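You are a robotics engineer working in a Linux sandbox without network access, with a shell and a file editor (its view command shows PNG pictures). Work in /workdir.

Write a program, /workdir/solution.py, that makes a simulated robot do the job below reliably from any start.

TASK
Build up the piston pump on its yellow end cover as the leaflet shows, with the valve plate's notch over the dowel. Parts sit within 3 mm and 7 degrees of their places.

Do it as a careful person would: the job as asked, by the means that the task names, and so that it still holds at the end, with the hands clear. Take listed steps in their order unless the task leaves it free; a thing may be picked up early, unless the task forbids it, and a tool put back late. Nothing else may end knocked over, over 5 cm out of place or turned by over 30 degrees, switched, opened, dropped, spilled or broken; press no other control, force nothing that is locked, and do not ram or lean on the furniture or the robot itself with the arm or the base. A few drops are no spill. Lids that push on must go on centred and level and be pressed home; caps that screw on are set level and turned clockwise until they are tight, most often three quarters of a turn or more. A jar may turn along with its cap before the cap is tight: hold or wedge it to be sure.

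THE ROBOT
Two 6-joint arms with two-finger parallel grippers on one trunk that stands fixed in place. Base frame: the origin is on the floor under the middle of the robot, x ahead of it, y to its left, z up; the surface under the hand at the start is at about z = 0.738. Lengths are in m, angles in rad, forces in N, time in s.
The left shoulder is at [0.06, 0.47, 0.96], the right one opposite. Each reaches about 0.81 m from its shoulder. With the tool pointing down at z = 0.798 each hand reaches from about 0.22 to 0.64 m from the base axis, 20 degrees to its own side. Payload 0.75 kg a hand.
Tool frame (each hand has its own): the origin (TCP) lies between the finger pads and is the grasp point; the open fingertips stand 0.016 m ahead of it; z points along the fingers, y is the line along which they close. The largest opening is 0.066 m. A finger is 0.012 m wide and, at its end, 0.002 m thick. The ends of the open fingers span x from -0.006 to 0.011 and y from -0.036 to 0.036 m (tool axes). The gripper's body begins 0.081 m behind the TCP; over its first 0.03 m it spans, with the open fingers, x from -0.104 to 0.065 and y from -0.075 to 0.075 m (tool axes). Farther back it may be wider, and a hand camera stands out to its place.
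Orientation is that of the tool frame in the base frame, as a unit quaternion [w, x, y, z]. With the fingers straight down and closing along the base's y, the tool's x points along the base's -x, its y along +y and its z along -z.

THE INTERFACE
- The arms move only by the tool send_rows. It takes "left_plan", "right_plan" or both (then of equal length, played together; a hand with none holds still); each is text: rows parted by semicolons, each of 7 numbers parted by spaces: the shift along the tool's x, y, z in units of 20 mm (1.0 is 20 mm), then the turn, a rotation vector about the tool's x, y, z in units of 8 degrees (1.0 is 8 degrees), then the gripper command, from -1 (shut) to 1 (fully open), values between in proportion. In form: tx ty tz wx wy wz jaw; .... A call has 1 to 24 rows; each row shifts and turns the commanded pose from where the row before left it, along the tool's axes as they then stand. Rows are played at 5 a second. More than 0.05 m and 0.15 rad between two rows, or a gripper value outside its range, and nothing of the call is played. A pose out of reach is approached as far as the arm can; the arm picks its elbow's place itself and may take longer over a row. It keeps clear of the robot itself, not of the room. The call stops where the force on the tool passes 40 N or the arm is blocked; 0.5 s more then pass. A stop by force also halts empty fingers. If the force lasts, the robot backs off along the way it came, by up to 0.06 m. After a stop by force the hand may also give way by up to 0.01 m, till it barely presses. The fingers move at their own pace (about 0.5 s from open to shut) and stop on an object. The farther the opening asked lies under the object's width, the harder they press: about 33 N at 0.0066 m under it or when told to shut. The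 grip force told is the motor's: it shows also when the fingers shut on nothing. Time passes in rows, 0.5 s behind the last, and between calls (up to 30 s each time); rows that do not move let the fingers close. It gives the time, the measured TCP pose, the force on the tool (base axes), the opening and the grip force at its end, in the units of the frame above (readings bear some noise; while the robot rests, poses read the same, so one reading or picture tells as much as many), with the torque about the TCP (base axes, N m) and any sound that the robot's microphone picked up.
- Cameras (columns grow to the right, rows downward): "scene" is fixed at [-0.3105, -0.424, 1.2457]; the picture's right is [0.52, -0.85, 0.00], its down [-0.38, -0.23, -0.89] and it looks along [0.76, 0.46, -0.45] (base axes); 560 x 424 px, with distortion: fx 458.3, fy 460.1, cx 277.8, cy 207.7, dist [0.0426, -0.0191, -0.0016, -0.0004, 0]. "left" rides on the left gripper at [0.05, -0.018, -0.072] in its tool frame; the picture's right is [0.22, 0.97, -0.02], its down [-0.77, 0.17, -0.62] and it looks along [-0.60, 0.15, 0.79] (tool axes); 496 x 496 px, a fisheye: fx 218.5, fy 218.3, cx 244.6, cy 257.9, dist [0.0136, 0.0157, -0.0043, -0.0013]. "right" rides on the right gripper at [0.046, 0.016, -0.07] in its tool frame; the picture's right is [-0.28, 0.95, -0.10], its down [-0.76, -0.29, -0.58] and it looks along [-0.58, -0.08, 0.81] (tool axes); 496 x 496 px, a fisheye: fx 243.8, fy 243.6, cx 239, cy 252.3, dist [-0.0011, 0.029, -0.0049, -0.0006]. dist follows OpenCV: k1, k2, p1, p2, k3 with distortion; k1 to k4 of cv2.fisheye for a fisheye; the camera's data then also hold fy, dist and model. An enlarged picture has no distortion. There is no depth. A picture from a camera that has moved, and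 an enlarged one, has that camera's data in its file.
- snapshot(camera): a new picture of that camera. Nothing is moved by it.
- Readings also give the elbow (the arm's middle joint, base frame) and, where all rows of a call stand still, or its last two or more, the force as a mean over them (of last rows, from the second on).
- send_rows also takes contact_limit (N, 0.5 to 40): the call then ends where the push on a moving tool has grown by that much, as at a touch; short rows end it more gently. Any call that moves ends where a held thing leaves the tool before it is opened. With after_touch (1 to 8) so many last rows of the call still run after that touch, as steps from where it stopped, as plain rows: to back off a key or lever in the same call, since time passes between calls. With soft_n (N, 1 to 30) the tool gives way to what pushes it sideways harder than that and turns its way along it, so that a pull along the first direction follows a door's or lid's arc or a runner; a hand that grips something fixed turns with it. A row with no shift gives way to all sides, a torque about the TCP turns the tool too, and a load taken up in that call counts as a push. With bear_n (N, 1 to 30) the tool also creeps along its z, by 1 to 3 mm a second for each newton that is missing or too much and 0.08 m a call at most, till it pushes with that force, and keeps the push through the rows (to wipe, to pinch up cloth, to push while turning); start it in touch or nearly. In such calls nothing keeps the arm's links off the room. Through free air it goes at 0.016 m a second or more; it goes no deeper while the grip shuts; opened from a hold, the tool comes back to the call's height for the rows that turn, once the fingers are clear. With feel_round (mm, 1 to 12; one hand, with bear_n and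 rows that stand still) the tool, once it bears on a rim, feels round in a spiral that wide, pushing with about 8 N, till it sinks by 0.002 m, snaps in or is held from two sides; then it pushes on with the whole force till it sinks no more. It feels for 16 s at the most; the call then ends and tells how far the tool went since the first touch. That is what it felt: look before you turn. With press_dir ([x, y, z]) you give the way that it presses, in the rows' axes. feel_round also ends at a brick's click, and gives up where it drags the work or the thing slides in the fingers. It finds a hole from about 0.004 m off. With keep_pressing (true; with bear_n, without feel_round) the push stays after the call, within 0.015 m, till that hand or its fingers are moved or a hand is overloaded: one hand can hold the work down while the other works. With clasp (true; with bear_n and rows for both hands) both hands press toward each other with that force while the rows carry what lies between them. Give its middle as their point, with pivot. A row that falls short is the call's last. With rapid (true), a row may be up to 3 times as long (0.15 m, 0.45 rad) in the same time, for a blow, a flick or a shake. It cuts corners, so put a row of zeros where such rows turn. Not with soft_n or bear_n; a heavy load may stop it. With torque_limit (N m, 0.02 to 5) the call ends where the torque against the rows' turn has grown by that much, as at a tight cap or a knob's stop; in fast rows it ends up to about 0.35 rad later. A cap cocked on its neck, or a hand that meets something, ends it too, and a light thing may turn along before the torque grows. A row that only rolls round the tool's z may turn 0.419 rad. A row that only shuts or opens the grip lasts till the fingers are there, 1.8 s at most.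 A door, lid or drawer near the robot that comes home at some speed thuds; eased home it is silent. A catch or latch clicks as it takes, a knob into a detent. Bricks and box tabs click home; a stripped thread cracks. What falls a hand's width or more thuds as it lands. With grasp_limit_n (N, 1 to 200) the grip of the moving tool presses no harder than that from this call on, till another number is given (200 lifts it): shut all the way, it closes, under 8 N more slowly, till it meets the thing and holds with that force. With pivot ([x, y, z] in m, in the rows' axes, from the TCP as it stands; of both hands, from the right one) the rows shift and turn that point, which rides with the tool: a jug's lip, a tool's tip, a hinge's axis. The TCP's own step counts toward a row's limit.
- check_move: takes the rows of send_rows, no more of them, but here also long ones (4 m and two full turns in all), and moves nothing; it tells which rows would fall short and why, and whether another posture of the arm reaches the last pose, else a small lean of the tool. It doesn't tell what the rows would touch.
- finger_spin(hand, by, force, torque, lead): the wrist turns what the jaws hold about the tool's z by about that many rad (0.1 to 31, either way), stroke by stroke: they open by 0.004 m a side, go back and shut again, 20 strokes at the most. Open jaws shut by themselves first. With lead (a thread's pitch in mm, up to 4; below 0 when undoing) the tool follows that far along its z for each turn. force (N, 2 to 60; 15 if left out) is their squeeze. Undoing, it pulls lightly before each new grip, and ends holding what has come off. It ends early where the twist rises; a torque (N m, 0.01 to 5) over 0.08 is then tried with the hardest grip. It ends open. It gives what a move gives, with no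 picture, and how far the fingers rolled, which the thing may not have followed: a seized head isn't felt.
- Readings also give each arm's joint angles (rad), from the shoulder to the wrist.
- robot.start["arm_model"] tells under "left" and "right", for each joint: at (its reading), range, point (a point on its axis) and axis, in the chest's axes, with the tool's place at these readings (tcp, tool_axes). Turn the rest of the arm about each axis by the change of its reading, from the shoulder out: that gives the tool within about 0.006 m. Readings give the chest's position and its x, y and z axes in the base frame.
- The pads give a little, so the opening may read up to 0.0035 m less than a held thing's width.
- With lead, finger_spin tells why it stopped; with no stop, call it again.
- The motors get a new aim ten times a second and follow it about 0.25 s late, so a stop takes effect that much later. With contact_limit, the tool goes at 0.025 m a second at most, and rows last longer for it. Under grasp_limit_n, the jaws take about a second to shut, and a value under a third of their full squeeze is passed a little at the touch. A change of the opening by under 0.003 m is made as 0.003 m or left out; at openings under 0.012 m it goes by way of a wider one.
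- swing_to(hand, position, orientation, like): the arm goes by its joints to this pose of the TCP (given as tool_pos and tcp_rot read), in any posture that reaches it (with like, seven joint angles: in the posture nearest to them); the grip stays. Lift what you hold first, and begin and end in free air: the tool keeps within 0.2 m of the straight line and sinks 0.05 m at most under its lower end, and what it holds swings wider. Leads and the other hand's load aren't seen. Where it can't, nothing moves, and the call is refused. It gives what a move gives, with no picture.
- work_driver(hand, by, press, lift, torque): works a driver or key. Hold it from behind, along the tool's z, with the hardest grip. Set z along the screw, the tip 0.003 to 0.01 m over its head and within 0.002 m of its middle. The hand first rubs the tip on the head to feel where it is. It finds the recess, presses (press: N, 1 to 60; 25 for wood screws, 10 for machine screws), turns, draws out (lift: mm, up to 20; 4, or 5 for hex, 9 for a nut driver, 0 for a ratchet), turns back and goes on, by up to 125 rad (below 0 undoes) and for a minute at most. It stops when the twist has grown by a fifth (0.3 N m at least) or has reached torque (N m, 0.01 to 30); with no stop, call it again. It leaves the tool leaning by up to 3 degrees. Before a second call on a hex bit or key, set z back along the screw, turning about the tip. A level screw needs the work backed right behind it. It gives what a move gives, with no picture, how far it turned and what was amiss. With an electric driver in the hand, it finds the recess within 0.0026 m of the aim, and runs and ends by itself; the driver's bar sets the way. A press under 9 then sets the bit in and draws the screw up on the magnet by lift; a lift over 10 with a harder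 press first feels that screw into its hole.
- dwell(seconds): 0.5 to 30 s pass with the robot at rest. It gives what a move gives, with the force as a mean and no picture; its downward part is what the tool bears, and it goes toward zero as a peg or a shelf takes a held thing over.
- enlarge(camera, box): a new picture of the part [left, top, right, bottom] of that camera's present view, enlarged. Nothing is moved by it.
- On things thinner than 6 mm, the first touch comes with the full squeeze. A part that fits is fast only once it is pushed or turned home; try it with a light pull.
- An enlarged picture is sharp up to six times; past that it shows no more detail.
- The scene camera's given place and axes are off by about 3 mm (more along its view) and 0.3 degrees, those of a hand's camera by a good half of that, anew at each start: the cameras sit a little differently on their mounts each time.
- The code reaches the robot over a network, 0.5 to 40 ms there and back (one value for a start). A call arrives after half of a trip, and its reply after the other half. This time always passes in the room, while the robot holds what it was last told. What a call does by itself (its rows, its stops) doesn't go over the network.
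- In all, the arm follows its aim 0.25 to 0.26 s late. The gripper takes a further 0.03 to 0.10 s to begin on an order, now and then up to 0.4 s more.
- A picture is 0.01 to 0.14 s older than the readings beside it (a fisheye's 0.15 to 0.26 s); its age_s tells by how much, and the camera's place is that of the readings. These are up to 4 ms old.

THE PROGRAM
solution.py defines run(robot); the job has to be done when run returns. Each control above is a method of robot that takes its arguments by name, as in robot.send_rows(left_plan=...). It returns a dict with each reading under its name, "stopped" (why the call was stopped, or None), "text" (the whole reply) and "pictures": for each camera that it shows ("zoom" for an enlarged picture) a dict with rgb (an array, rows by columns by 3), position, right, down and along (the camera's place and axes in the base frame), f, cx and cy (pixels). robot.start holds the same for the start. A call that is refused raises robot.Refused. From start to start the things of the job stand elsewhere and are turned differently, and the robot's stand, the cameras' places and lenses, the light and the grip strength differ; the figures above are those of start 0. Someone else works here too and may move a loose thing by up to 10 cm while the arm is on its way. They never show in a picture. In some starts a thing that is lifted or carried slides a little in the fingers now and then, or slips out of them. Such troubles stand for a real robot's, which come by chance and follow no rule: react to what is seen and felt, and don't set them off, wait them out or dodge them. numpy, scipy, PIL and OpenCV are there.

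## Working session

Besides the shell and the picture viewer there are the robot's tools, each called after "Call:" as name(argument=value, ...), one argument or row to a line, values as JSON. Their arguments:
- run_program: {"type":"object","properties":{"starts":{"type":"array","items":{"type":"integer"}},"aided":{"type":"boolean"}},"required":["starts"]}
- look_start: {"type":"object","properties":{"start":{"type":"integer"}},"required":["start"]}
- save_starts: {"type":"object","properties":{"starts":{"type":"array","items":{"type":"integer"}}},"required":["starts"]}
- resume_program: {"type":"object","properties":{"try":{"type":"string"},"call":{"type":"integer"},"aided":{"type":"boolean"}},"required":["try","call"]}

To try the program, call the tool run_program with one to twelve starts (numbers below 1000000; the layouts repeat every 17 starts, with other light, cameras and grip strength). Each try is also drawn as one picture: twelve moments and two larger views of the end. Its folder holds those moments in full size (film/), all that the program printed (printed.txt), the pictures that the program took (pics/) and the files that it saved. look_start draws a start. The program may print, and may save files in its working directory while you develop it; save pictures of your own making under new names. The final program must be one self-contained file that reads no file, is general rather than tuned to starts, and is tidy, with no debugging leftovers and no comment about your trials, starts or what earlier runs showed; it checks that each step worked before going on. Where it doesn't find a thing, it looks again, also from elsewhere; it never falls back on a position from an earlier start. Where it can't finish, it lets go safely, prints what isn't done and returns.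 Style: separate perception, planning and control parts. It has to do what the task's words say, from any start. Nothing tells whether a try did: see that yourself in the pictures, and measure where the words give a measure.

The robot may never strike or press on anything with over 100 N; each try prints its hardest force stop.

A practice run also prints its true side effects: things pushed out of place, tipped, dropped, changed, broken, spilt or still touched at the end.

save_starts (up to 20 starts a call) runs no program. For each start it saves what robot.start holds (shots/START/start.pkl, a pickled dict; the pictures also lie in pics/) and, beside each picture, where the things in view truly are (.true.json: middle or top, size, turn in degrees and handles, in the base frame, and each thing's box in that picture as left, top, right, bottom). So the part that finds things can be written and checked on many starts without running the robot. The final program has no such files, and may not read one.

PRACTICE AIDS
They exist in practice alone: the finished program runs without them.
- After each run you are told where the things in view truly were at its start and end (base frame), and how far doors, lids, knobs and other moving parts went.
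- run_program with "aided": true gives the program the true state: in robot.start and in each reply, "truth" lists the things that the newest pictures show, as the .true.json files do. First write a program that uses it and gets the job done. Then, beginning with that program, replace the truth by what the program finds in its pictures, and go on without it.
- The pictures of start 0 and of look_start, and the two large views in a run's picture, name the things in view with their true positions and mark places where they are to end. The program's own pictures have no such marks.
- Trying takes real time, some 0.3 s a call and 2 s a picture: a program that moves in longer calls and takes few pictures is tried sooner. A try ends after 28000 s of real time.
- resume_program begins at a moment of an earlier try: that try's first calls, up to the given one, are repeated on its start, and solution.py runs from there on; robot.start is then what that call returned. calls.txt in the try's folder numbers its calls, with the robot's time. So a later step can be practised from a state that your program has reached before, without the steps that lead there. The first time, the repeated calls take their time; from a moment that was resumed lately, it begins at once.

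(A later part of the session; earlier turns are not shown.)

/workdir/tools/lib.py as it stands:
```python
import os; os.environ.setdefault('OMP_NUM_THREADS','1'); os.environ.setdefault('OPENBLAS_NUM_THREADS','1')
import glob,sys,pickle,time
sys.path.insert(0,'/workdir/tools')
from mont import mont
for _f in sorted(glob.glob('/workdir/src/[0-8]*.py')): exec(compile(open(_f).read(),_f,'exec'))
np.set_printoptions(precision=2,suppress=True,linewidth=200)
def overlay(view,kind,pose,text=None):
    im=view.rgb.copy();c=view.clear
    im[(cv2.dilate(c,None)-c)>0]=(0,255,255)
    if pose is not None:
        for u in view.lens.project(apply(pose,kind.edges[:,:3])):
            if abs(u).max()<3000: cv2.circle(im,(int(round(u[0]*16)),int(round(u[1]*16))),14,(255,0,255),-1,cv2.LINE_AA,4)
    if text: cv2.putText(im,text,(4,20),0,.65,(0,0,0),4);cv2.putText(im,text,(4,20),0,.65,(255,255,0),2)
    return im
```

```bash
cd /workdir; cat src/50_planning.py src/65_mover.py
```

```text
# ------------------------------------------------------------------------------------------------
# Planning
# ------------------------------------------------------------------------------------------------

def box_points(x, y, z, spacing=15):
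    """Points on the faces of a box whose limits are given in mm."""
    limits = np.array([x, y, z])
    ticks = [np.linspace(low, high, int((high - low) / spacing) + 2) for low, high in limits]
    points = np.array(list(itertools.product(*ticks)))
    return points[((points == limits[:, 0]) | (points == limits[:, 1])).any(1)] * MM


GRIPPER_BOXES = [((-30, 30), (-75, 75), (-100, -70)), ((-113, -57), (-23, 23), (-125, -95)),
                 ((40, 68), (-35, 35), (-92, -68))]
GRIPPER_BODY = np.vstack([box_points(*box) for box in GRIPPER_BOXES])
ROBOT_BODY = [Solid(upright((0, 0, 0.838)), 0.3, half=(0.176, 0.7)),
              *(Solid(upright((*chain.shoulder[:2], top)), top - 0.8, radius)
                for chain in CHAINS.values() for top, radius in ((0.877, 0.141), (1.1, 0.11)))]


def hand_points(opening):
    """Points on the surface of the hand, in the tool frame."""
    backs = np.array([0, 2, 4, 7, 10, 14, 18, 24, 30, 38, 46, 56, 66, 76]) * MM
    sections = np.array([finger_section(back, opening, side) for back in backs for side in (-1, 1)])
    between = [share * sections + (1 - share) * sections[:, [1, 0, 3, 2]] for share in (1, 2 / 3)]
    return np.vstack([np.reshape(between, (-1, 3)), GRIPPER_BODY])


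def hand_solids(tool):
    """A hand that stands wide open, as an obstacle for the other."""
    wrist = ((-35, 35), (-40, 40), (-240, -100))
    fingers = [(x, sorted(side * np.array(y)), z) for side in (-1, 1)
               for x, y, z in (((-6, 13), (29, 36), (-5, 16)), ((-30, 24), (29, 56), (-70, -5)))]
    solids = []
    for box in np.array([*GRIPPER_BOXES, wrist, *fingers]) * MM:
        size = box[:, 1] - box[:, 0]
        solids.append(Solid(tool @ upright([*box[:2].mean(1), box[2, 1]]), size[2], half=tuple(size[:2] / 2)))
    return solids


def clearance(tool, points, solids):
    """The room left round points of the tool frame; less of it counts far from the fingertips."""
    placed = apply(tool, points)
    doubt = 0.03 * norm(points - FINGER_END * UP, axis=1)
    return min((solid.distances(placed) - doubt).min() for solid in solids)


def shortfall(margin, comfortable):
    """A cost that grows as a margin shrinks, and is endless once the margin is used up."""
    margin = np.asarray(margin) / comfortable
    return np.inf if margin.min() < 0 else float((np.maximum(1 - margin, 0)**2).sum())


def grip_pose(depth, heading, lean):
    """The tool pose, in a part's frame, whose fingers end at its axis and that deep under its top."""
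    rotation = tool_rotation(heading, lean)
    corners = finger_section(0.0, 0.0, 1)[:2] @ rotation.T
    share = np.clip(0.5 - 0.7 * lean, 0.1, 0.9)
    beyond = np.interp(lean / DEG, [-45, 0, 48, 60], [-1.5 * MM, 0, 0, 4 * MM])
    pad = (1 - share) * corners[0] + share * corners[1] - beyond * direction(heading)
    return make_pose(rotation, -np.array([pad[0], pad[1], corners[:, 2].min() + depth]))


@dataclass
class Station:
    """A place where the fingers close or open on a part, and what they need there."""

    pose: np.ndarray      # the part's
    depth: float
    opening: float
    rise: float           # the hand comes and goes straight over this height
    solids: list
    load: float = 0.0

    def __post_init__(self):
        self.top = self.pose[:3, 3]
        self.solids = [solid for solid in self.solids if solid.distances(self.top[None])[0] < 0.2]
        self.points = hand_points(self.opening)

    def grip(self, heading, lean, height=0.0):
        """The tool pose that far over the grip.

        The lean is reckoned from the part's axis. A part that lies is taken along it, whatever the heading.
        """
        if not lies(self.pose):
            return shifted(with_yaw(self.pose, 0) @ grip_pose(self.depth, heading, lean), height * UP)
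        axis, way = self.pose[:3, 2], np.copysign(1, lean)
        tool = grip_pose(6.5 * MM, np.arctan2(way * axis[1], way * axis[0]), lean - way * TURN / 4)
        return shifted(tool, self.top - (self.depth - 6 * MM) * axis + height * UP)


@dataclass
class Plan:
    hand: str
    lean: float
    pick_heading: float
    place_heading: float
    cost: float


class Planner:
    """Chooses grips and paths."""

    LOWER = np.array([-2.6, -1.7, 0.5, -2.6, 0.25, -2.97])
    UPPER = np.array([2.6, 1.18, 2.95, 2.6, 2.12, 2.97])
    COMFORT = np.array([[0.2, 0.1, 0.8, 0.5, 0.25, 0.12], [0.2, 0.1, 0.3, 0.5, 0.25, 0.12]])
    SPINS = np.arange(5, 360, 10) * DEG
    LEANS = np.array([0, 10, 20, 27, 33, 39, 44, 49, 55]) * DEG
    LIKED_LEAN = 30 * DEG
    LONGEST_SPAN = 0.597
    WRIST_RADIUS = 0.048
    LIFTING_TORQUE = 10.9    # the most under which a shoulder still rises
    OPEN_HAND = hand_points(FULL_OPENING)

    def __init__(self, calibration):
        self.calibration = calibration
        self.tried_plans = []    # for the part that is being fitted

    def distrust(self, hand, pick_heading):
        """A cost for grips like those that have been tried in vain more than once."""
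        alike = sum(plan.hand == hand and abs(wrap(plan.pick_heading - pick_heading)) < 25 * DEG
                    for plan in self.tried_plans)
        return max(alike - 1, 0)

    def strain(self, hand, tool):
        """A cost for nearing the joints' limits or the robot's own body."""
        joints = self.calibration.joints(hand, tool)
        cost = shortfall([joints - self.LOWER, self.UPPER - joints], self.COMFORT)
        if np.isfinite(cost) and tool[0, 3] < 0.43:
            points = apply(CHAINS[hand].forward(joints), np.vstack([-Chain.HAND * UP, self.OPEN_HAND]))
            room = np.min([part.distances(points) for part in ROBOT_BODY], axis=0)
            cost += shortfall(min(room[0] - self.WRIST_RADIUS, room.min()) - 8 * MM, 0.015)
        return cost

    def overload(self, hand, tool, load):
        """By how much torque the shoulder would be too weak to lift that load."""
        torques = CHAINS[hand].weight_torques(self.calibration.joints(hand, tool, load), load)
        return max(torques[1] - self.LIFTING_TORQUE, 0)

    def station_cost(self, hand, station, heading, lean):
        tool = station.grip(heading, lean)
        cost = self.strain(hand, shifted(tool, station.rise * UP))
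        if np.isfinite(cost):
            cost += self.strain(hand, tool) + 1.5 * self.overload(hand, tool, station.load)
        if np.isfinite(cost):
            cost += 3 * shortfall(clearance(tool, station.points, station.solids) + 1.5 * MM, 9 * MM)
        return cost

    def can_reach(self, hand, station):
        """Whether that hand has an easy grip at a station."""
        bearing = CHAINS[hand].bearing(station.top)
        return any(self.station_cost(hand, station, bearing + spin, lean) < 2
                   for lean, spin in itertools.product(self.LEANS[3:7], self.SPINS))

    def leans(self, pick, place):
        """The leans from a part's axis that serve at both stations, each with a cost."""
        if not lies(pick.pose):
            return [(lean, 5 * (lean - self.LIKED_LEAN)**2) for lean in self.LEANS]
        return [(lean + way * TURN / 4, 5 * (lean - self.LIKED_LEAN)**2)
                for lean in self.LEANS for way in ((-1, 1) if lies(place.pose) else (-1,))]

    def spins(self, hand, station, lean):
        """The headings that a hand can choose from at a station, reckoned from the arm's bearing."""
        if lies(station.pose):
            return [(heading_of(station.grip(0, lean)) - CHAINS[hand].bearing(station.top)) % TURN]
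        return self.SPINS

    def plan(self, pick, place, hands, symmetry):
        """The best way to take a part from one station to another, or None.

        With a symmetry, the part has to end with the second station's yaw or one that comes to the same.
        """
        found, turn = [], yaw_of(place.pose) - yaw_of(pick.pose)
        for hand, (lean, lean_cost) in itertools.product(hands, self.leans(pick, place)):
            if lies(pick.pose) and not np.isfinite(self.station_cost(hand, pick, 0, lean)):
                continue
            pick_bearing, place_bearing = (CHAINS[hand].bearing(station.top) for station in (pick, place))
            starts = {}
            for end_spin in self.spins(hand, place, lean):
                heading = place_bearing + end_spin
                end_cost = self.station_cost(hand, place, heading, lean)
                if not np.isfinite(end_cost):
                    continue
                spins = self.spins(hand, pick, lean) if not symmetry else (
                    heading - turn - pick_bearing + np.arange(symmetry) * TURN / symmetry) % TURN
                for spin in spins:
                    if spin not in starts:
                        starts[spin] = (self.station_cost(hand, pick, pick_bearing + spin, lean)
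                                        + self.distrust(hand, pick_bearing + spin))
                    cost = (starts[spin] + end_cost + lean_cost + 0.15 * abs(spin - end_spin)
                            + 0.1 * abs(wrap(end_spin)))
                    if np.isfinite(cost):
                        found.append(Plan(hand, lean, pick_bearing + spin, heading, cost))
        for plan in sorted(found, key=lambda plan: plan.cost)[:60]:
            poses = self.sweep(plan.hand, pick.grip(plan.pick_heading, plan.lean, pick.rise),
                               place.grip(plan.place_heading, plan.lean, place.rise))
            if all(np.isfinite(self.strain(plan.hand, tool)) for tool in poses):
                return plan
        return None

    def drag(self, hand, start, load, points, solids):
        """Poses that slide a load, round what is in its way, to where the shoulder can lift it."""
        def tool_at(cell):
            return shifted(start, np.append(cell, 0) * 0.01)

        @functools.cache
        def toll(cell):
            lack = max(0.012 - clearance(tool_at(cell), points, solids), 0)
            return 1 + (lack / (4 * MM))**2 + self.strain(hand, tool_at(cell))

        queue, reached = [(0.0, [(0, 0)])], set()
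        while queue:
            cost, path = heapq.heappop(queue)
            if path[-1] in reached:
                continue
            if not self.overload(hand, tool_at(path[-1]), load + 0.02):
                return [tool_at(cell) for a, b in zip([path[0], *path], path) for cell in np.linspace(a, b, 4)[1:]]
            reached.add(path[-1])
            for move in itertools.product((-1, 0, 1), repeat=2):
                cell = tuple(np.add(path[-1], move))
                if cell not in reached and np.isfinite(toll(cell)):
                    heapq.heappush(queue, (cost + norm(move) * toll(cell), [*path, cell]))
        return [start]

    def steadying_grip(self, hand, station, stroke):
        """The heading and lean of a low grip that can turn a part clockwise by a stroke, ending there."""
        bearing = CHAINS[hand].bearing(station.top)

        def cost(grip):
            heading, lean = grip
            return (sum(self.station_cost(hand, station, heading + back, lean) for back in (0, stroke / 2, stroke))
                    + 2 * (heading - bearing) - 3 * lean)

        best = min(itertools.product(bearing - np.arange(30, 56, 5) * DEG, np.arange(52, 70, 4) * DEG), key=cost)
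        return best if np.isfinite(cost(best)) else None

    def viewpoint(self, hand, eye, solids, spin=0.35, lean=35 * DEG):
        """A tool pose that puts the camera at the eye, as near that spin and lean as may be."""
        offset = self.calibration.mount(hand)[:3, 3]
        bearing = CHAINS[hand].bearing(eye)
        options = itertools.product(np.arange(0, 0.2, 0.02), [spin % TURN, *self.SPINS], [lean, *self.LEANS])
        for back, turn, slant in sorted(options, key=lambda o: 12 * o[0] + abs(o[1] - spin % TURN)
                                        + 2.5 * abs(o[2] - lean)):
            rotation = tool_rotation(bearing + turn, slant)
            tool = make_pose(rotation, eye - back * direction(bearing) - rotation @ offset)
            if self.strain(hand, tool) < 0.6 and clearance(tool, self.OPEN_HAND, solids) > 0.02:
                return tool
        return None

    def within_reach(self, hand, tool):
        """The pose, drawn toward the shoulder as far as the arm's length calls for."""
        bearing, distance, height = CHAINS[hand].wrist(tool)
        excess = distance - np.sqrt(self.LONGEST_SPAN**2 - height**2)
        return shifted(tool, -max(excess, 0) * direction(bearing))

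    def within_bend(self, hand, tool):
        """The pose, tipped about the fingers as far as the wrist's limit calls for."""
        for _ in range(4):
            joints = self.calibration.joints(hand, tool)
            if (excess := joints[4] - self.UPPER[4]) <= 0:
                break
            tipping = to_pose([0, 0, 0, *(-excess * CHAINS[hand].screws(joints)[3:, 4])])
            tool = make_pose((tipping @ tool)[:3, :3], tool[:3, 3])
        return tool

    @staticmethod
    def sweep(hand, start, end):
        """Poses that swing the hand round the shoulder, well clear of it, and keep what it holds upright."""
        chain = CHAINS[hand]
        ends, slants, nearest = [], [], 0.28
        for tool in (start, end):
            wrist = chain.wrist(tool)
            roll = chain.side * chain.solve(tool)[5]
            spin = np.pi - roll + wrap(heading_of(tool) - wrist[0] - np.pi + roll)
            ends.append(np.append(wrist, spin))
            slants.append(make_pose(rot_z(-heading_of(tool)) @ tool[:3, :3]))
            nearest = min(nearest, (tool[:3, 3] - chain.shoulder) @ direction(wrist[0]))
        change, slant = ends[1] - ends[0], to_motion(inverse(slants[0]) @ slants[1])
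        length = norm(change * [0.6, 1, 1, 0.25]) + 0.25 * norm(slant)
        poses = []
        for share in np.linspace(0, 1, int(length / 0.02) + 2):
            bearing, distance, height, spin = ends[0] + share * change
            rotation = rot_z(bearing + spin) @ (slants[0] @ to_pose(share * slant))[:3, :3]
            distance = max(distance, nearest - chain.HAND * rotation[:, 2] @ direction(bearing))
            wrist = chain.shoulder + distance * direction(bearing) + height * UP
            poses.append(make_pose(rotation, wrist + chain.HAND * rotation[:, 2]))
        return poses

    def route(self, hand, start, end, points, solids):
        """Legs from start to end: up, across as low as is safe, and down."""
        best_room, legs = -np.inf, None
        if level_distance(start, end) > 0.06:
            solids = [*solids, *ROBOT_BODY, Solid(upright((self.calibration.table + 0.05) * UP), 0.2, 2.0)]
        for cruise in min(start[2, 3], end[2, 3]) + np.arange(0, 0.3, 0.015):
            first, last = (self.within_reach(hand, shifted(tool, (cruise - tool[2, 3]) * UP))
                           if cruise > tool[2, 3] + 3 * MM else tool for tool in (start, end))
            across = [self.within_bend(hand, tool) for tool in self.sweep(hand, first, last)]
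            wanted = min(0.018, 0.005 + 0.002 * len(across))
            room = np.inf
            for tool in across:
                room = min(room, clearance(tool, points, solids))
                if room <= best_room:
                    break
            if room > best_room:
                best_room = room
                legs = [leg for leg in (straight(start, first), across, straight(last, end)) if leg]
            if room > wanted:
                break
        return legs


def straight(start, end):
    """Poses on the straight way between two poses; none if they are the same."""
    motion = to_motion(inverse(start) @ end)
    if norm(motion) < 1e-9:
        return []
    count = int(max(norm(motion[:3]) / 0.01, norm(motion[3:]) / 0.08)) + 2
    return [start @ to_pose(share * motion) for share in np.linspace(0, 1, count)]


class Mover:
    """Takes one arm at a time to places over the bench, while the other waits at its own side."""

    def __init__(self, robot, bench, planner):
        self.bench, self.planner = bench, planner
        self.arms = {hand: Arm(robot, hand, bench.calibration) for hand in SIDE}
        self.parked = set()
        for hand, arm in self.arms.items():
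            arm.partner = self.arms[OTHER[hand]]

    def _go(self, arm, goal, speed=1.0):
        points = hand_points(arm.opening)
        if arm.held:
            kind = arm.held.kind
            points = np.vstack([points, apply(arm.hold, cylinder_points(kind.radius, kind.height, 3))])
        for leg in self.planner.route(arm.hand, arm.tool, goal, points, self.bench.solids(arm.held)):
            arm.follow(leg, speed)

    def _viewpoint(self, arm, place, height, spin, lean):
        eye = np.array([*place[:2], self.bench.calibration.table + height])
        tool = self.planner.viewpoint(arm.hand, eye, self.bench.solids(), -spin * SIDE[arm.hand], lean)
        if tool is None:
            raise Failed("there is no place to look from")
        return tool

    def park(self, arm):
        if arm.hand not in self.parked:
            self._go(arm, self._viewpoint(arm, [0.40, -0.42 * SIDE[arm.hand]], 0.33, 0.35, 30 * DEG))
            self.parked.add(arm.hand)

    def travel(self, arm, goal, speed=1.0):
        self.park(self.arms[OTHER[arm.hand]])
        self.parked.discard(arm.hand)
        self._go(arm, goal, speed)

    def look_from(self, arm, place, height, spin=0.35, lean=25 * DEG):
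        """Brings the empty hand's camera over a place, that high over the table."""
        self.travel(arm, self._viewpoint(arm, place, height, spin, lean))
        arm.set_opening(FULL_OPENING)
        arm.settle()

    def nearest_arm(self, place):
        return self.arms["left" if place[1] > 0 else "right"]
```

```bash
cd /workdir; cat src/74_handler.py src/78_job.py src/90_run.py
```

```text
class Handler:
    """Picks parts up and puts them down."""

    def __init__(self, bench, mover):
        self.bench, self.mover, self.planner = bench, mover, mover.planner
        self.origin = None    # the station and the heading of the latest pick
        self.bad_spots = []    # where putting something down has failed

    def station(self, thing, pose=None):
        """Where and how the fingers take a thing as it lies, or would take it in another pose."""
        kind, pose = thing.kind, thing.pose if pose is None else pose
        foot = pose[2, 3] - (kind.radius if lies(pose) else kind.height)
        heights = self.bench.heights_round(thing, pose[:3, 3])
        floor = max(height for height in heights if height <= max(foot + 3 * MM, min(heights)))
        depth, play = min(kind.grip_depth, max(pose[2, 3] - floor, kind.height) - MM), 13 * MM
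        if kind in PROFILES and lies(thing.pose):
            depth, play = PROFILES[kind].grip_depth, 7 * MM
        return Station(pose, depth, min(2 * kind.radius + play, FULL_OPENING),
                       max(max(heights) + 8 * MM - foot, kind.grip_depth + 0.012, 0.02),
                       self.bench.solids(thing), kind.mass)

    def pick(self, thing, plan):
        """Takes a thing and lifts it clear; returns the arm that holds it."""
        arm, kind = self.mover.arms[plan.hand], thing.kind
        station = self._come_over(arm, thing, plan)
        goal = station.grip(plan.pick_heading, plan.lean)
        point = apply(inverse(goal), thing.top)
        arm.approach(shifted(goal, (station.depth + 2 * MM) * UP), point, 1.6 * MM)
        if arm.lower(goal, point, 7 * MM) > 3 * MM:
            raise Failed(f"the fingers do not get round the {kind.name}")
        arm.hold = inverse(arm.tool) @ thing.pose
        arm.hold[1, 3] = 0
        self.origin = station, plan.pick_heading
        try:
            arm.set_opening(2 * kind.radius - 3 * MM, rows=5)
            arm.set_opening(0.0)
            arm.held = thing
            self.check_grip(arm)
            self._loosen(arm)
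        except Failed:
            arm.held = None
            arm.set_opening(station.opening)
            raise
        arm.lift(station.rise, arm.foot, station.rise)
        self.check_grip(arm)
        return arm

    def _come_over(self, arm, thing, plan):
        """Brings the open fingers over a thing, looking on the way whether it is still there."""
        station, inverted = self.station(thing), thing.inverted
        safe = max(station.rise, self.bench.calibration.table + 0.072 + station.depth - station.top[2])
        for height in sorted({safe, station.depth + 0.012}, reverse=True):
            self.mover.travel(arm, station.grip(plan.pick_heading, plan.lean, height))
            arm.set_opening(station.opening)
            arm.settle()
            if not self.bench.observe(arm, thing, 10 * MM):
                self.bench.lose(thing)
                raise Failed(f"the {thing.kind.name} is no longer where it was")
            station = self.station(thing)
        if thing.inverted != inverted:
            raise Failed(f"the {thing.kind.name} is the other way up")
        return station

    def _loosen(self, arm):
        """Makes a gripped part ready to be lifted."""
        thing, kind = arm.held, arm.held.kind
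        if thing.on_pedestal and kind.hole <= WIDEST_SPIGOT:
            self._tip(arm)
        for _ in range(2):
            if self.planner.overload(arm.hand, arm.tool, arm.load) and thing.level and not thing.on_pedestal:
                points = np.vstack([hand_points(arm.opening),
                                    apply(arm.hold, cylinder_points(kind.radius, kind.height - 5 * MM, 3))])
                solids = [s for s in self.bench.solids(thing) if s.pose[2, 3] > thing.top[2] - kind.height + 3 * MM]
                arm.bear(self.planner.drag(arm.hand, arm.tool, arm.load, points, solids), 0.0)

    def _tip(self, arm):
        """Tips a gripped plate toward the board's middle, so that the board stays down, until it gives.

        A plate that sits tight on its spigot would take the board along if it were simply lifted.
        """
        start, axis = arm.tool, upright(arm.held.top, heading_of(arm.tool))
        way = -np.sign(apply(inverse(axis), self.bench.fixtures[0].pose[:3, 3])[1])
        for first, last, rows, loose in ((0, 7, 20, 5), (7, 8, 24, 5), (8, 9, 24, 5), (9, 10, 24, 4.1)):
            arm.bear([axis @ make_pose(rot_x(way * angle * DEG)) @ inverse(axis) @ start
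                      for angle in np.linspace(first, last, rows)], 4.0)
            if self.bench.observe_held(arm) and tilt_of(arm.tool @ arm.hold) > loose * DEG:
                return
        raise Failed(f"the {arm.held.kind.name} sits tight on its spigot")

    @staticmethod
    def check_grip(arm):
        if not arm.grips:
            raise Failed(f"the {arm.held.kind.name} is not in the fingers")

    @staticmethod
    def let_go(arm, station):
        thing, pose = arm.held, arm.tool @ arm.hold
        thing.pose, thing.level, thing.mark, arm.held = pose, None, None, None
        if thing.inverted and lies(pose):
            thing.pose, thing.inverted = pose @ thing.kind.other_end, False
        arm.set_opening(station.opening, rows=3)
        arm.lift(max(pose[2, 3] - arm.tool[2, 3] + FINGER_END, station.depth) + 0.01, arm.hold[:3, 3])

    def spots(self, thing, side):
        """Places on the bare table with room for a thing, from that side of the robot (or its middle) outward."""
        table, *solids = self.bench.solids(thing)
        places = np.insert(self.bench.chart.open_places(0.04), 2, table.pose[2, 3], axis=1)
        room = np.min([solid.distances(places + 5 * MM * UP) for solid in solids], axis=0) - thing.kind.radius
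        costs = norm(places[:, :2] - [0.37, -0.17 * side], axis=1) + 3 * np.maximum(0.08 - room, 0)
        chosen = []
        for index in np.argsort(costs)[:150]:
            if room[index] > 0.03 and all(norm(places[index] - other) > 0.055 for other in chosen + self.bad_spots):
                chosen.append(places[index])
        return chosen[:12]

    def set_down(self, arm, station, heading, symmetry=0):
        self.bad_spots.append(station.top - arm.held.kind.height * UP)
        self.mover.travel(arm, shifted(arm.placing(station.pose, heading, symmetry), 0.035 * UP), 0.7)
        arm.settle()
        self.bench.observe_held(arm)
        goal = arm.placing(station.pose, heading, symmetry)
        arm.follow(straight(arm.tool, shifted(goal, 0.025 * UP)), 0.4)
        arm.lower(shifted(goal, -1.2 * MM * UP), arm.foot, 6 * MM, 4.0)
        self.let_go(arm, station)
        self.bad_spots.pop()

    def _best_move(self, thing, spots, poses_at, onward):
        """The plan and the station for the first spot that has a pose with a finite `onward` cost, or None."""
        here = self.station(thing)
        for spot in spots:
            options = []
            for there in (self.station(thing, pose) for pose in poses_at(spot)):
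                plan = self.planner.plan(here, there, SIDE, int(thing.kind.keyed))
                if plan and np.isfinite(cost := onward(there)):
                    options.append((cost + plan.cost, plan, there))
            if options:
                return min(options, key=lambda option: option[0])[1:]
        return None

    def next_move(self, thing, hand, onward):
        """A move to where `onward` gives a finite cost, or else one that leads up to it, or None.

        Before a part can be stood up, it is laid on its side if it is upside down, or another way round if need be.
        """
        kind, yaws = thing.kind, np.arange(6) * TURN / 6
        spots = [spot for side in (SIDE[hand], 0, -SIDE[hand]) for spot in self.spots(thing, side)[:7]]

        def standing(spot):
            return [upright(spot + kind.height * UP, yaw) for yaw in (yaws if kind.keyed else yaws[:1])]

        def lying(spot):
            return [self.bench.bedded(kind, upright(spot, yaw)) @ kind.from_profile for yaw in yaws]

        def raising(station):
            middle = station.top - kind.height / 2 * station.pose[:3, 2]
            here = self.station(thing, station.pose @ kind.other_end) if thing.inverted else station
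            there = self.station(thing, upright([*middle[:2], self.bench.calibration.table + kind.height]))
            plan = self.planner.plan(here, there, SIDE, 0)
            return plan.cost if plan else np.inf

        if thing.inverted:
            return self._best_move(thing, spots, lying, raising)
        move = self._best_move(thing, spots, standing, onward)
        if move is None and kind in PROFILES and lies(thing.pose):
            move = (self._best_move(thing, spots, standing, lambda station: 0.0)
                    or self._best_move(thing, spots, lying, raising))
        return move

    def relocate(self, thing, hand, onward):
        """Makes a thing's next move toward a place for that hand; tells whether there is one."""
        if move := self.next_move(thing, hand, onward):
            plan, there = move
            self.planner.tried_plans.append(plan)
            self.set_down(self.pick(thing, plan), there, plan.place_heading, int(thing.kind.keyed))
        return move is not None

    def empty(self, arm):
        """Frees a hand after a mishap: notes what it has dropped, and leaves in place what it cannot lift clear."""
        arm.settle()
        thing = arm.held
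        thing.pose = arm.tool @ arm.hold
        if arm.opening < 3 * MM:
            arm.held = None
            self.bench.lose(thing)
            return
        station = self.station(thing)
        with suppress(Failed):
            arm.lift(station.rise, arm.foot, station.rise)
        if apply(arm.tool, arm.foot)[2] > max(self.bench.heights_round(thing, thing.top)) - 0.01:
            self._put_aside(arm)
        else:
            arm.lower(shifted(arm.tool, -0.12 * UP), arm.foot, 6 * MM, 4.0)
            self.let_go(arm, station)

    def _put_aside(self, arm):
        thing, lean = arm.held, np.arctan2(arm.hold[0, 2], -arm.hold[2, 2])
        for spot in self.spots(thing, SIDE[arm.hand]):
            station = self.station(thing, upright(spot + thing.kind.height * UP))
            cost, heading = min((self.planner.station_cost(arm.hand, station, heading, lean), heading)
                                for heading in arm.chain.bearing(spot) + Planner.SPINS)
            if np.isfinite(cost):
                self.set_down(arm, station, heading)
                return
        self.set_down(arm, *self.origin)


class Job:
    """Fits the parts one after the other, and puts things in order after a mishap."""

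    TRIES = 8

    def __init__(self, robot):
        mounts = {hand: inverse(read_tool(robot.start, hand)) @ camera_pose(robot.start["pictures"][hand])
                  for hand in SIDE}
        self.calibration = Calibration(mounts)
        self.bench = Bench(self.calibration)
        self.pump = Pump(self.bench)
        self.planner = Planner(self.calibration)
        self.mover = Mover(robot, self.bench, self.planner)
        self.scout = Scout(self.bench, self.mover)
        self.steady = Steady(self.pump, self.mover)
        self.handler = Handler(self.bench, self.mover)
        self.fitter = Fitter(self.pump, self.mover, self.steady)
        self.plan = None    # how the latest part was taken to the pump

    def gather_pistons(self):
        """Moves the pistons that the right hand could hardly reach past the growing pump."""
        def onward(station):
            crowded = replace(station, solids=station.solids + self.pump.finished_solids())
            return 0.0 if self.planner.can_reach("right", crowded) else np.inf

        for piston in self.bench.all(PISTON):
            if onward(self.handler.station(piston)):
                self.handler.relocate(piston, "right", onward)

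    def choose(self, kind):
        """The part of that kind that is easiest to fit, and the way to do it; it is moved first if need be."""
        if not self.bench.all(kind, fitted=False):
            self.steady.leave()
            self.scout.survey()
        occupant = self.pump.occupant(kind)
        things = [occupant] if occupant else self.bench.all(kind, fitted=False)
        if not things:
            raise Hopeless(f"the {kind.name} cannot be found")

        def way(station):
            return self.planner.plan(station, self.pump.station(kind), ["right"] if kind is PISTON else SIDE,
                                     kind.symmetry)

        def onward(station):
            return plan.cost if (plan := way(station)) else np.inf

        for _ in range(4):
            if kind is PISTON:
                self.steady.stand_by()
            options = [(thing, plan) for thing in things
                       if not (lies(thing.pose) or thing.inverted) and (plan := way(self.handler.station(thing)))]
            if options:
                return min(options, key=lambda option: option[1].cost)
            self.steady.leave()
            hand = "right" if kind is PISTON else self.mover.nearest_arm(things[0].top).hand
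            if not any(self.handler.relocate(thing, hand, onward) for thing in things):
                break
        for thing in things:
            self.bench.lose(thing)
        raise Failed(f"the {kind.name} is out of reach")

    def fit_next(self):
        kind = self.pump.to_do()[0]
        if kind is not PISTON and self.steady.present:
            self.steady.stand_by()
            self.steady.leave()
        thing = self.pump.occupant(kind)
        if thing and self.pump.is_started(thing):
            self.steady.stand_by()
        elif thing is None or not self.pump.is_home(thing):
            thing, self.plan = self.choose(kind)
            self.planner.tried_plans.append(self.plan)
            if kind is PISTON and thing is self.pump.occupant(kind):
                self.steady.hold()
            arm = self.handler.pick(thing, self.plan)
            self.fitter.insert(arm, self.plan.place_heading)
            self.handler.let_go(arm, self.pump.station(kind))
        self.fitter.finish(thing, self.plan)

    def empty_hands(self):
        for arm in self.mover.arms.values():
            if arm.held:
                if self.steady.gripping:
                    self.steady.relax()
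                    self.steady.hold()
                self.handler.empty(arm)
        self.steady.leave()

    def recover(self):
        """Empties the hands and finds out how things stand."""
        self.empty_hands()
        if self.bench.fixtures and self.pump.to_do():
            self.scout.check_cover()
            kind = self.pump.to_do()[0]
            thing = Thing(kind, self.pump.seat(kind))
            if self.plan and self.bench.lost_near(kind, thing.top):
                self.bench.things.append(thing)
                if not self.fitter.inspect(thing, self.plan):
                    self.bench.lose(thing)
            self.scout.search()

    def withdraw(self):
        self.empty_hands()
        for arm in self.mover.arms.values():
            self.mover.park(arm)

    def attempt(self, step):
        """Runs a step until it works, and recovers in between."""
        for count in range(1, self.TRIES + 1):
            try:
                if count > 1:
                    self.recover()
                step()
                self.planner.tried_plans = []
                return
            except TROUBLES as trouble:
                if count == self.TRIES or isinstance(trouble, Hopeless):
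                    raise
                print(f"Trying again: {trouble}")

    def assemble(self):
        self.attempt(self.scout.survey)
        self.attempt(self.gather_pistons)
        while self.pump.to_do():
            self.attempt(self.fit_next)


def run(robot):
    job = Job(robot)
    try:
        job.assemble()
        print("The pump is built up.")
    except TROUBLES as trouble:
        print(f"Stopping, as {trouble}. Not fitted: {', '.join(kind.name for kind in job.pump.to_do())}.")
    for _ in range(3):
        try:
            job.withdraw()
            return
        except TROUBLES as trouble:
            print(f"The hands are not clear yet: {trouble}")
```

```bash
cd /workdir; cat tools/t.sh tools/fits.py tools/refit.py tools/pp.py dev/hooks.py; cat runs/070_start26*/printed.txt runs/070_start257/printed.txt
```

```text
#!/bin/bash
# t.sh PATTERN [run prefix] [width]
grep -hE "$1" /workdir/runs/${2:-$(ls /workdir/runs | tail -1 | cut -c1-3)*}/trace.txt | sed -E "s#^ *([0-9]+) +[0-9]+/[0-9]+#\1#" | sed 's/\(\.[0-9]\)[0-9]* /\1 /g; s/\(\.[0-9]\)[0-9]*\]/\1]/g; s/  */ /g; s/\[ /[/g; s/ \]/]/g' | cut -c1-${3:-130}
from lib import *
from PIL import Image
KINDS={k.name:k for k in list(globals().values()) if isinstance(k,Kind)}
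KINDS.update({'rotor%d'%i:k for i,k in enumerate(ROTORS)})
KINDS['piston']=PISTON
KINDS.update({k.name+'_P':k for k in PROFILES.values()});KINDS.update({k.name+'_U':k for k in UNDERSIDES.values()})
def load(run):
    run=glob.glob(f'/workdir/runs/{run}')[0];d=pickle.load(open(run+'/log.pkl','rb'));d['run']=run;return d
def pic(d,p):
    if 'files' not in d:
        F=sorted((f for f in glob.glob(d['run']+'/pics/*.png') if '/000_' not in f),key=lambda f:int(f.split('/')[-1].split('_')[0]))
        C=d.get('piccalls') or [x['pic']['call'] for x in d['log'] if x['t']=='view'];d['files']=dict(zip(C[::-1],F[::-1]))
    return dict(p,rgb=np.array(Image.open(d['files'][p['call']]).convert('RGB')))
def view(d,e):
    v=[x for x in d['log'] if x['t']=='view' and x['pic']['call']==e['pic']['call']][0]
    V=View(pic(d,v['pic']),Stance(v['hand'],v['joints'],v['load']),v['mount'],v['op'],v.get('plane',inverse(v['cam'])@upright(v['table']*UP)))
    if 'clear' in e: V.clear=cv2.imdecode(e['clear'],0)
    return V
if __name__=='__main__':
    ims=[]
    for run in sys.argv[1].split(','):
        d=load(run);sel=sys.argv[2]
        for e in d['log']:
            if e['t']=='fit' and eval(sel,dict(c=e['pic']['call'],q=e['q'] or 0,k=e['kind'],tilt=e['tilt']/DEG)):
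                ims.append(overlay(view(d,e),KINDS[e['kind']],e['pose'],'%s %d %s %.2f'%(run.split('start')[-1],e['pic']['call'],e['kind'],e['q'] or 0)))
    print(len(ims));mont(ims[:20],'/workdir/v/a.png',4 if len(ims)<=12 else 5,400 if len(ims)<=12 else 330)
from fits import *
Q={}
for run in sys.argv[1].split(','):
    d=load(run)
    for e in d['log']:
        if e['t']=='fit' and e['q'] and e['kind']!='end cover' and (len(sys.argv)<3 or e['kind'] in sys.argv[2]):
            f=locate(view(d,e),KINDS[e['kind']],e['guess'],e['reach'],e['yaws'],e['lifts'],e['tilt'])
            Q.setdefault(e['kind'],[]).append('%.2f>%.2f(%.1f)'%(e['q'],f.quality,((e['cam']@f.pose)[2,3]-d['table'])/MM if e['tilt']<.01 else (f.pose-e['guess'])[2,3]/MM) if f else 'None')
for k,v in Q.items(): print(k,*v)
# pp.py RUNDIR call,call,lo-hi [w] [cols] -> v/a.png  (no hooks needed)
import sys,glob,cv2,numpy as np
run=glob.glob('/workdir/runs/'+sys.argv[1])[0]
fs=sorted((int(f.split('/')[-1].split('_')[0]),f) for f in glob.glob(run+'/pics/*.png'))
w=int(sys.argv[3]) if len(sys.argv)>3 else 400;cols=int(sys.argv[4]) if len(sys.argv)>4 else 4
ims=[]
for c in sys.argv[2].split(','):
    lo,hi=(c.split('-')*2)[:2]
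    for k,f in fs:
        if int(lo)<=k<=int(hi):
            im=cv2.resize(cv2.imread(f),(w,w),interpolation=cv2.INTER_AREA);cv2.putText(im,f.split('/')[-1],(4,16),0,.5,(0,255,255));ims.append(im)
print(len(ims));ims=ims[:24]
while len(ims)%cols: ims.append(ims[0]*0)
cv2.imwrite('/workdir/v/a.png',np.vstack([np.hstack(ims[i:i+cols]) for i in range(0,len(ims),cols)]))


# ---- development hooks ----
import pickle, time, traceback
cv2.setNumThreads(1)
np.set_printoptions(precision=2, suppress=True, linewidth=220)
PICS=[];LOG=[];CALL=[0];TRUTH=[];NOW=[0.];JOB=[None];T0=time.time()
class _Robot:
    def __init__(s,r): s._r=r;s.start=r.start;s.Refused=r.Refused;s.note(r.start)
    def note(s,rep):
        for t in rep.get('truth',[]) or []:
            TRUTH[:]=[o for o in TRUTH if not(o['name']==t['name'] and ('piston' not in t['name'] or 'block' in t['name'] or norm(np.subtract(o['centre'],t['centre']))<.005))]+[t]
    def __getattr__(s,n):
        def f(**k):
            rep=getattr(s._r,n)(**k);CALL[0]+=1;s.note(rep);NOW[0]=rep.get('time',NOW[0])
            for c,p in (rep.get('pictures') or {}).items(): p['call']=CALL[0];p['cam']=c;PICS.append(CALL[0])
            if 'out of reach' in rep.get('text',''): say('REPLY',[l for l in rep['text'].split('\n') if 'reach' in l])
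            if rep.get('stopped') or 'ound' in rep.get('text','').replace('round',''): say('REPLY',rep.get('stopped'),[l for l in rep['text'].split('\n') if 'ound' in l])
            return rep
        return f
TRACE=open('trace.txt','w')
def say(*a): print('%4d %4.0f/%.0f'%(CALL[0],NOW[0],time.time()-T0),*a,flush=True,file=TRACE)
def wrapm(cls,name,after=None,before=None):
    old=getattr(cls,name)
    def f(*a,**k):
        if before: before(*a,**k)
        r=old(*a,**k)
        if after: after(r,*a,**k)
        return r
    setattr(cls,name,f)
def _v(r,v,p,st,mount,op,plane):
    v.pic={k:x for k,x in p.items() if k!='rgb'};v.op=op
    LOG.append(dict(t='view',pic=v.pic,hand=st.hand,joints=st.joints,load=st.load,mount=mount,op=op,plane=plane,cam=JOB[0].calibration.camera(st),table=JOB[0].calibration.table))
wrapm(View,'__init__',_v)
wrapm(Job,'__init__',before=lambda j,r:JOB.__setitem__(0,j))
_locate=locate
def _kn(k): return 'rotor%d'%ROTORS.index(k) if k in ROTORS else k.name+'_P'*(k in PROFILES.values())+'_U'*(k in UNDERSIDES.values())
def locate(view,kind,guess,reach,yaws,lifts=(0.,),tilt=.5*DEG):
    f=_locate(view,kind,guess,reach,yaws,lifts,tilt)
    LOG.append(dict(t='fit',pic=view.pic,kind=_kn(kind),guess=guess,reach=reach,yaws=yaws,lifts=lifts,tilt=tilt,clear=cv2.imencode('.png',view.clear)[1],pose=f and f.pose,q=f and f.quality,cam=JOB[0].calibration.camera(view.stance)))
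    if f: d=to_motion(inverse(guess)@f.pose);say('  fit',view.stance.hand[0],_kn(kind),'q%.2f'%f.quality,d[:3]/MM,d[3:]/DEG)
    else: say('  fit',_kn(kind),None)
    return f
wrapm(Arm,'_send',lambda r,a,*x:LOG.append(dict(t='send',call=CALL[0],hand=a.hand,aim=a.aim,joints=a.joints,tool=a.tool,op=a.opening,terms=a.slack.terms.copy(),load=a.load,ft=a._ft)))
wrapm(Arm,'_read',lambda r,a,rep:setattr(a,'_ft',np.r_[rep[a.hand+'_ft_force'],rep[a.hand+'_ft_torque']]))
wrapm(Arm,'_drive',lambda r,a,path,ways,*x:LOG[-1].update(ways=ways,n=len(path)))
wrapm(Arm,'_best_shift',lambda r,a,*x:setattr(a,'_b',r))
def _st(r,a,g,p,*x,**k):
    LOG[-1].update(miss=a.miss(g,p),turn=to_motion(inverse(g)@a.tool)[3:],b=a._b);say('    step',a.miss(g,p)/MM,LOG[-1]['turn']/DEG,'f %.1f'%a.upward_force)
wrapm(Arm,'step',_st)
wrapm(Arm,'follow',lambda r,a,P,*x,**k:say('    follow',P[-1][:3,3]/MM,(a.tool[:3,3]-P[-1][:3,3])/MM))
wrapm(Arm,'set_opening',lambda r,a,o,*x,**k:say('    open %.1f -> %.1f'%(o/MM,a.opening/MM)))
wrapm(Handler,'pick',before=lambda j,t,p,*x,**k:say('PICK',t.kind.name,t.top/MM,p.hand,'lean %.0f head %.0f -> %.0f cost %.2f'%(p.lean/DEG,wrap(p.pick_heading)/DEG,wrap(p.place_heading)/DEG,p.cost),'real %.0f cpu %.0f'%(time.time()-T0,time.process_time())))
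wrapm(Bench,'record',lambda r,b,t,f,*x,**k:say('  rec',t.kind.name,t.top/MM,'%.1f'%(yaw_of(t.pose)/DEG),'dz %.1f'%((b.pose_of(f)[2,3]-t.top[2])/MM)))
wrapm(Bench,'observe_held',lambda r,b,a:say('  HELD',a.held.kind.name,r,to_motion(a.hold@inverse(a._h))[3:]/DEG,(a.hold-a._h)[:3,3]/MM,'tilt %.1f'%(tilt_of(a.tool@a.hold)/DEG),'M %.2f'%norm(a._ft[3:5])),lambda b,a:setattr(a,'_h',a.hold))
def _sw(r,b,a,w):
    LOG.append(dict(t='swing',call=CALL[0],tool=a.tool,hold=a._h,cam=w.camera));say('SWING',r,to_motion(a.hold@inverse(a._h))[3:]/DEG)
wrapm(Bench,'observe_swing',_sw,lambda b,a,w:setattr(a,'_h',a.hold))
wrapm(Bench,'observe_lying',lambda r,b,a,t:say('LYING',t.kind.name,r,t.top/MM,t.pose[:3,2]))
wrapm(Fitter,'_enter',lambda r,j,a,*x:say('ENTER',r))
wrapm(Handler,'set_down',before=lambda j,a,st,*x:say('SETDOWN',a.hand,a.held.kind.name,st.top/MM))
wrapm(Job,'recover',before=lambda j:(say('RECOVER'),_ck(j,'rk')))
wrapm(Arm,'approach',lambda r,a,g,p,t:say('  APPROACH',a.miss(g,p)/MM))
wrapm(Fitter,'insert',lambda r,j,a,*x:say('INSERT',a.held.kind.name,r))
wrapm(Bench,'observe_rotor',lambda r,b,a:say('  ROTOR',a.hand,r,(b.all(RETAINER)[0].top-b.all(COVER)[0].top)/MM,'%.1f'%(yaw_of(b.all(RETAINER)[0].pose)/DEG)))
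wrapm(Bench,'find_over',lambda r,b,a,t,seat,*x:say('SITS',t.kind.name,None if not r else (t.pose-seat)[:3,3]/MM,'' if not r else '%.1f'%(wrap(yaw_of(t.pose)-yaw_of(seat),TURN/max(t.kind.symmetry,1))/DEG)))
wrapm(Bench,'record_loose',lambda r,b,t,f:t.level or say('  ODD',t.kind.name,t.top/MM,'tilt %.1f'%(tilt_of(t.pose)/DEG)))
wrapm(Arm,'lower',lambda r,a,*x,**k:say('  LOWER %.1f f %.1f -> %.1f'%(r/MM,a._f0,a.upward_force)),lambda a,*x,**k:setattr(a,'_f0',a.upward_force))
wrapm(Steady,'hold',lambda r,s:say('STEADY %.0f %.0f F%.0f'%(s.heading/DEG,s.lean/DEG,s.force),s.arm._ft))
wrapm(Arm,'_restate_aim',lambda r,a:say('RESTATE',a.hand,(a.tool-a._t)[:3,3]/MM),lambda a:setattr(a,'_t',a.tool))
wrapm(Arm,'press',lambda r,a,g,p,l:say('  PRESS left %.1f force %.1f'%(r/MM,l),a.miss(g,p)/MM))
wrapm(Arm,'bear',lambda r,a,P,f:say('    bear',a.hand[0],'%.1f'%f,a.tool[2,3]/MM,(a.tool-P[-1])[:3,3]/MM,a.upward_force))
wrapm(Failed,'__init__',lambda r,e,*x:say('TROUBLE',*x))
class _P(pickle.Pickler):
    def persistent_id(s,o):
        if isinstance(o,_Robot): return 'ROBOT'
        if isinstance(o,Kind) or (isinstance(o,type) and globals().get(o.__name__) is o): return [k for k,v in globals().items() if v is o][0]
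class _U(pickle.Unpickler):
    def persistent_load(s,n): return globals()[n]
def _ck(j,n='ck'): say('CHECKPOINT',n,j.pump.to_do()[0].name);j._rec=n=='rk';_P(open('ck_%d.pkl'%CALL[0],'wb'),1).dump(j)
wrapm(Job,'fit_next',before=_ck)
wrapm(Job,'gather_pistons',before=_ck)
_run=run
def run(robot):
    try: _run(_Robot(robot))
    except BaseException: print(traceback.format_exc()[-300:]);say(traceback.format_exc())
    finally:
        c=JOB[0].calibration
        say('END real %.0f cpu %.0f'%(time.time()-T0,time.process_time()))
        pickle.dump(dict(log=LOG,piccalls=PICS,truth=TRUTH,errors=c.errors,table=c.table,mounts=c.nominal_mounts,things=[(t.kind.name,t.pose,t.fitted) for t in JOB[0].bench.things]),open('log.pkl','wb'))
wrapm(Arm,'shove',lambda r,a,g,p:say('  SHOVE',a._m/MM,'->',a.miss(g,p)/MM),lambda a,g,p:setattr(a,'_m',a.miss(g,p)))
wrapm(Fitter,'_sink',before=lambda f,a,h:a.held.kind is THRUST and say('SINK from',f.pump.runout()/MM))
wrapm(Pump,'is_home',lambda r,p,t:t.kind not in (PISTON,VALVE,SHAFT) and say('RUNOUT',t.kind.name,r,(t.top-p.part(COVER).top)[:2]/MM,'shaft',p.runout()[:2]/MM,'%.2f'%(norm(p.runout())/MM)))
cylinder barrel up [ 1.  1. -2.] 1.0 inv True
cylinder barrel lying [ 9.  9. -0.] 1.0 inv False
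cylinder barrel up [ 0.  1. -0.] 1.0 inv False
ball guide up [-0.  3. -8.] 1.0 inv True
ball guide lying [-48.  80.  11.] -0.59 inv False
ball guide no move
spring lying [ 24.  31. -22.] 0.0 inv False
spring up [-0.  0. -1.] 1.0 inv False
cylinder barrel up [ 1. -0. -1.] 1.0 inv True
cylinder barrel the cylinder barrel is no longer where it was
ball guide up [ 1.  5. -1.] 1.0 inv True
ball guide the ball guide is the other way up
spring lying [ 3. -0. -0.] 1.0 inv False
spring up [-0. -1.  0.] 1.0 inv False
cylinder barrel up [-1.  3. -3.] 1.0 inv True
cylinder barrel lying [22. 42. -2.] -1.0 inv False
cylinder barrel up [ 2. -3. -2.] 1.0 inv True
ball guide up [ 0.  1. -2.] 1.0 inv True
ball guide stopped in row 20 (right hand): the held thing left the tool; the commanded pose is now the measured one
spring lying [ 2.  2. -0.] 1.0 inv False
spring up [ 2.  2. -1.] 1.0 inv False
```

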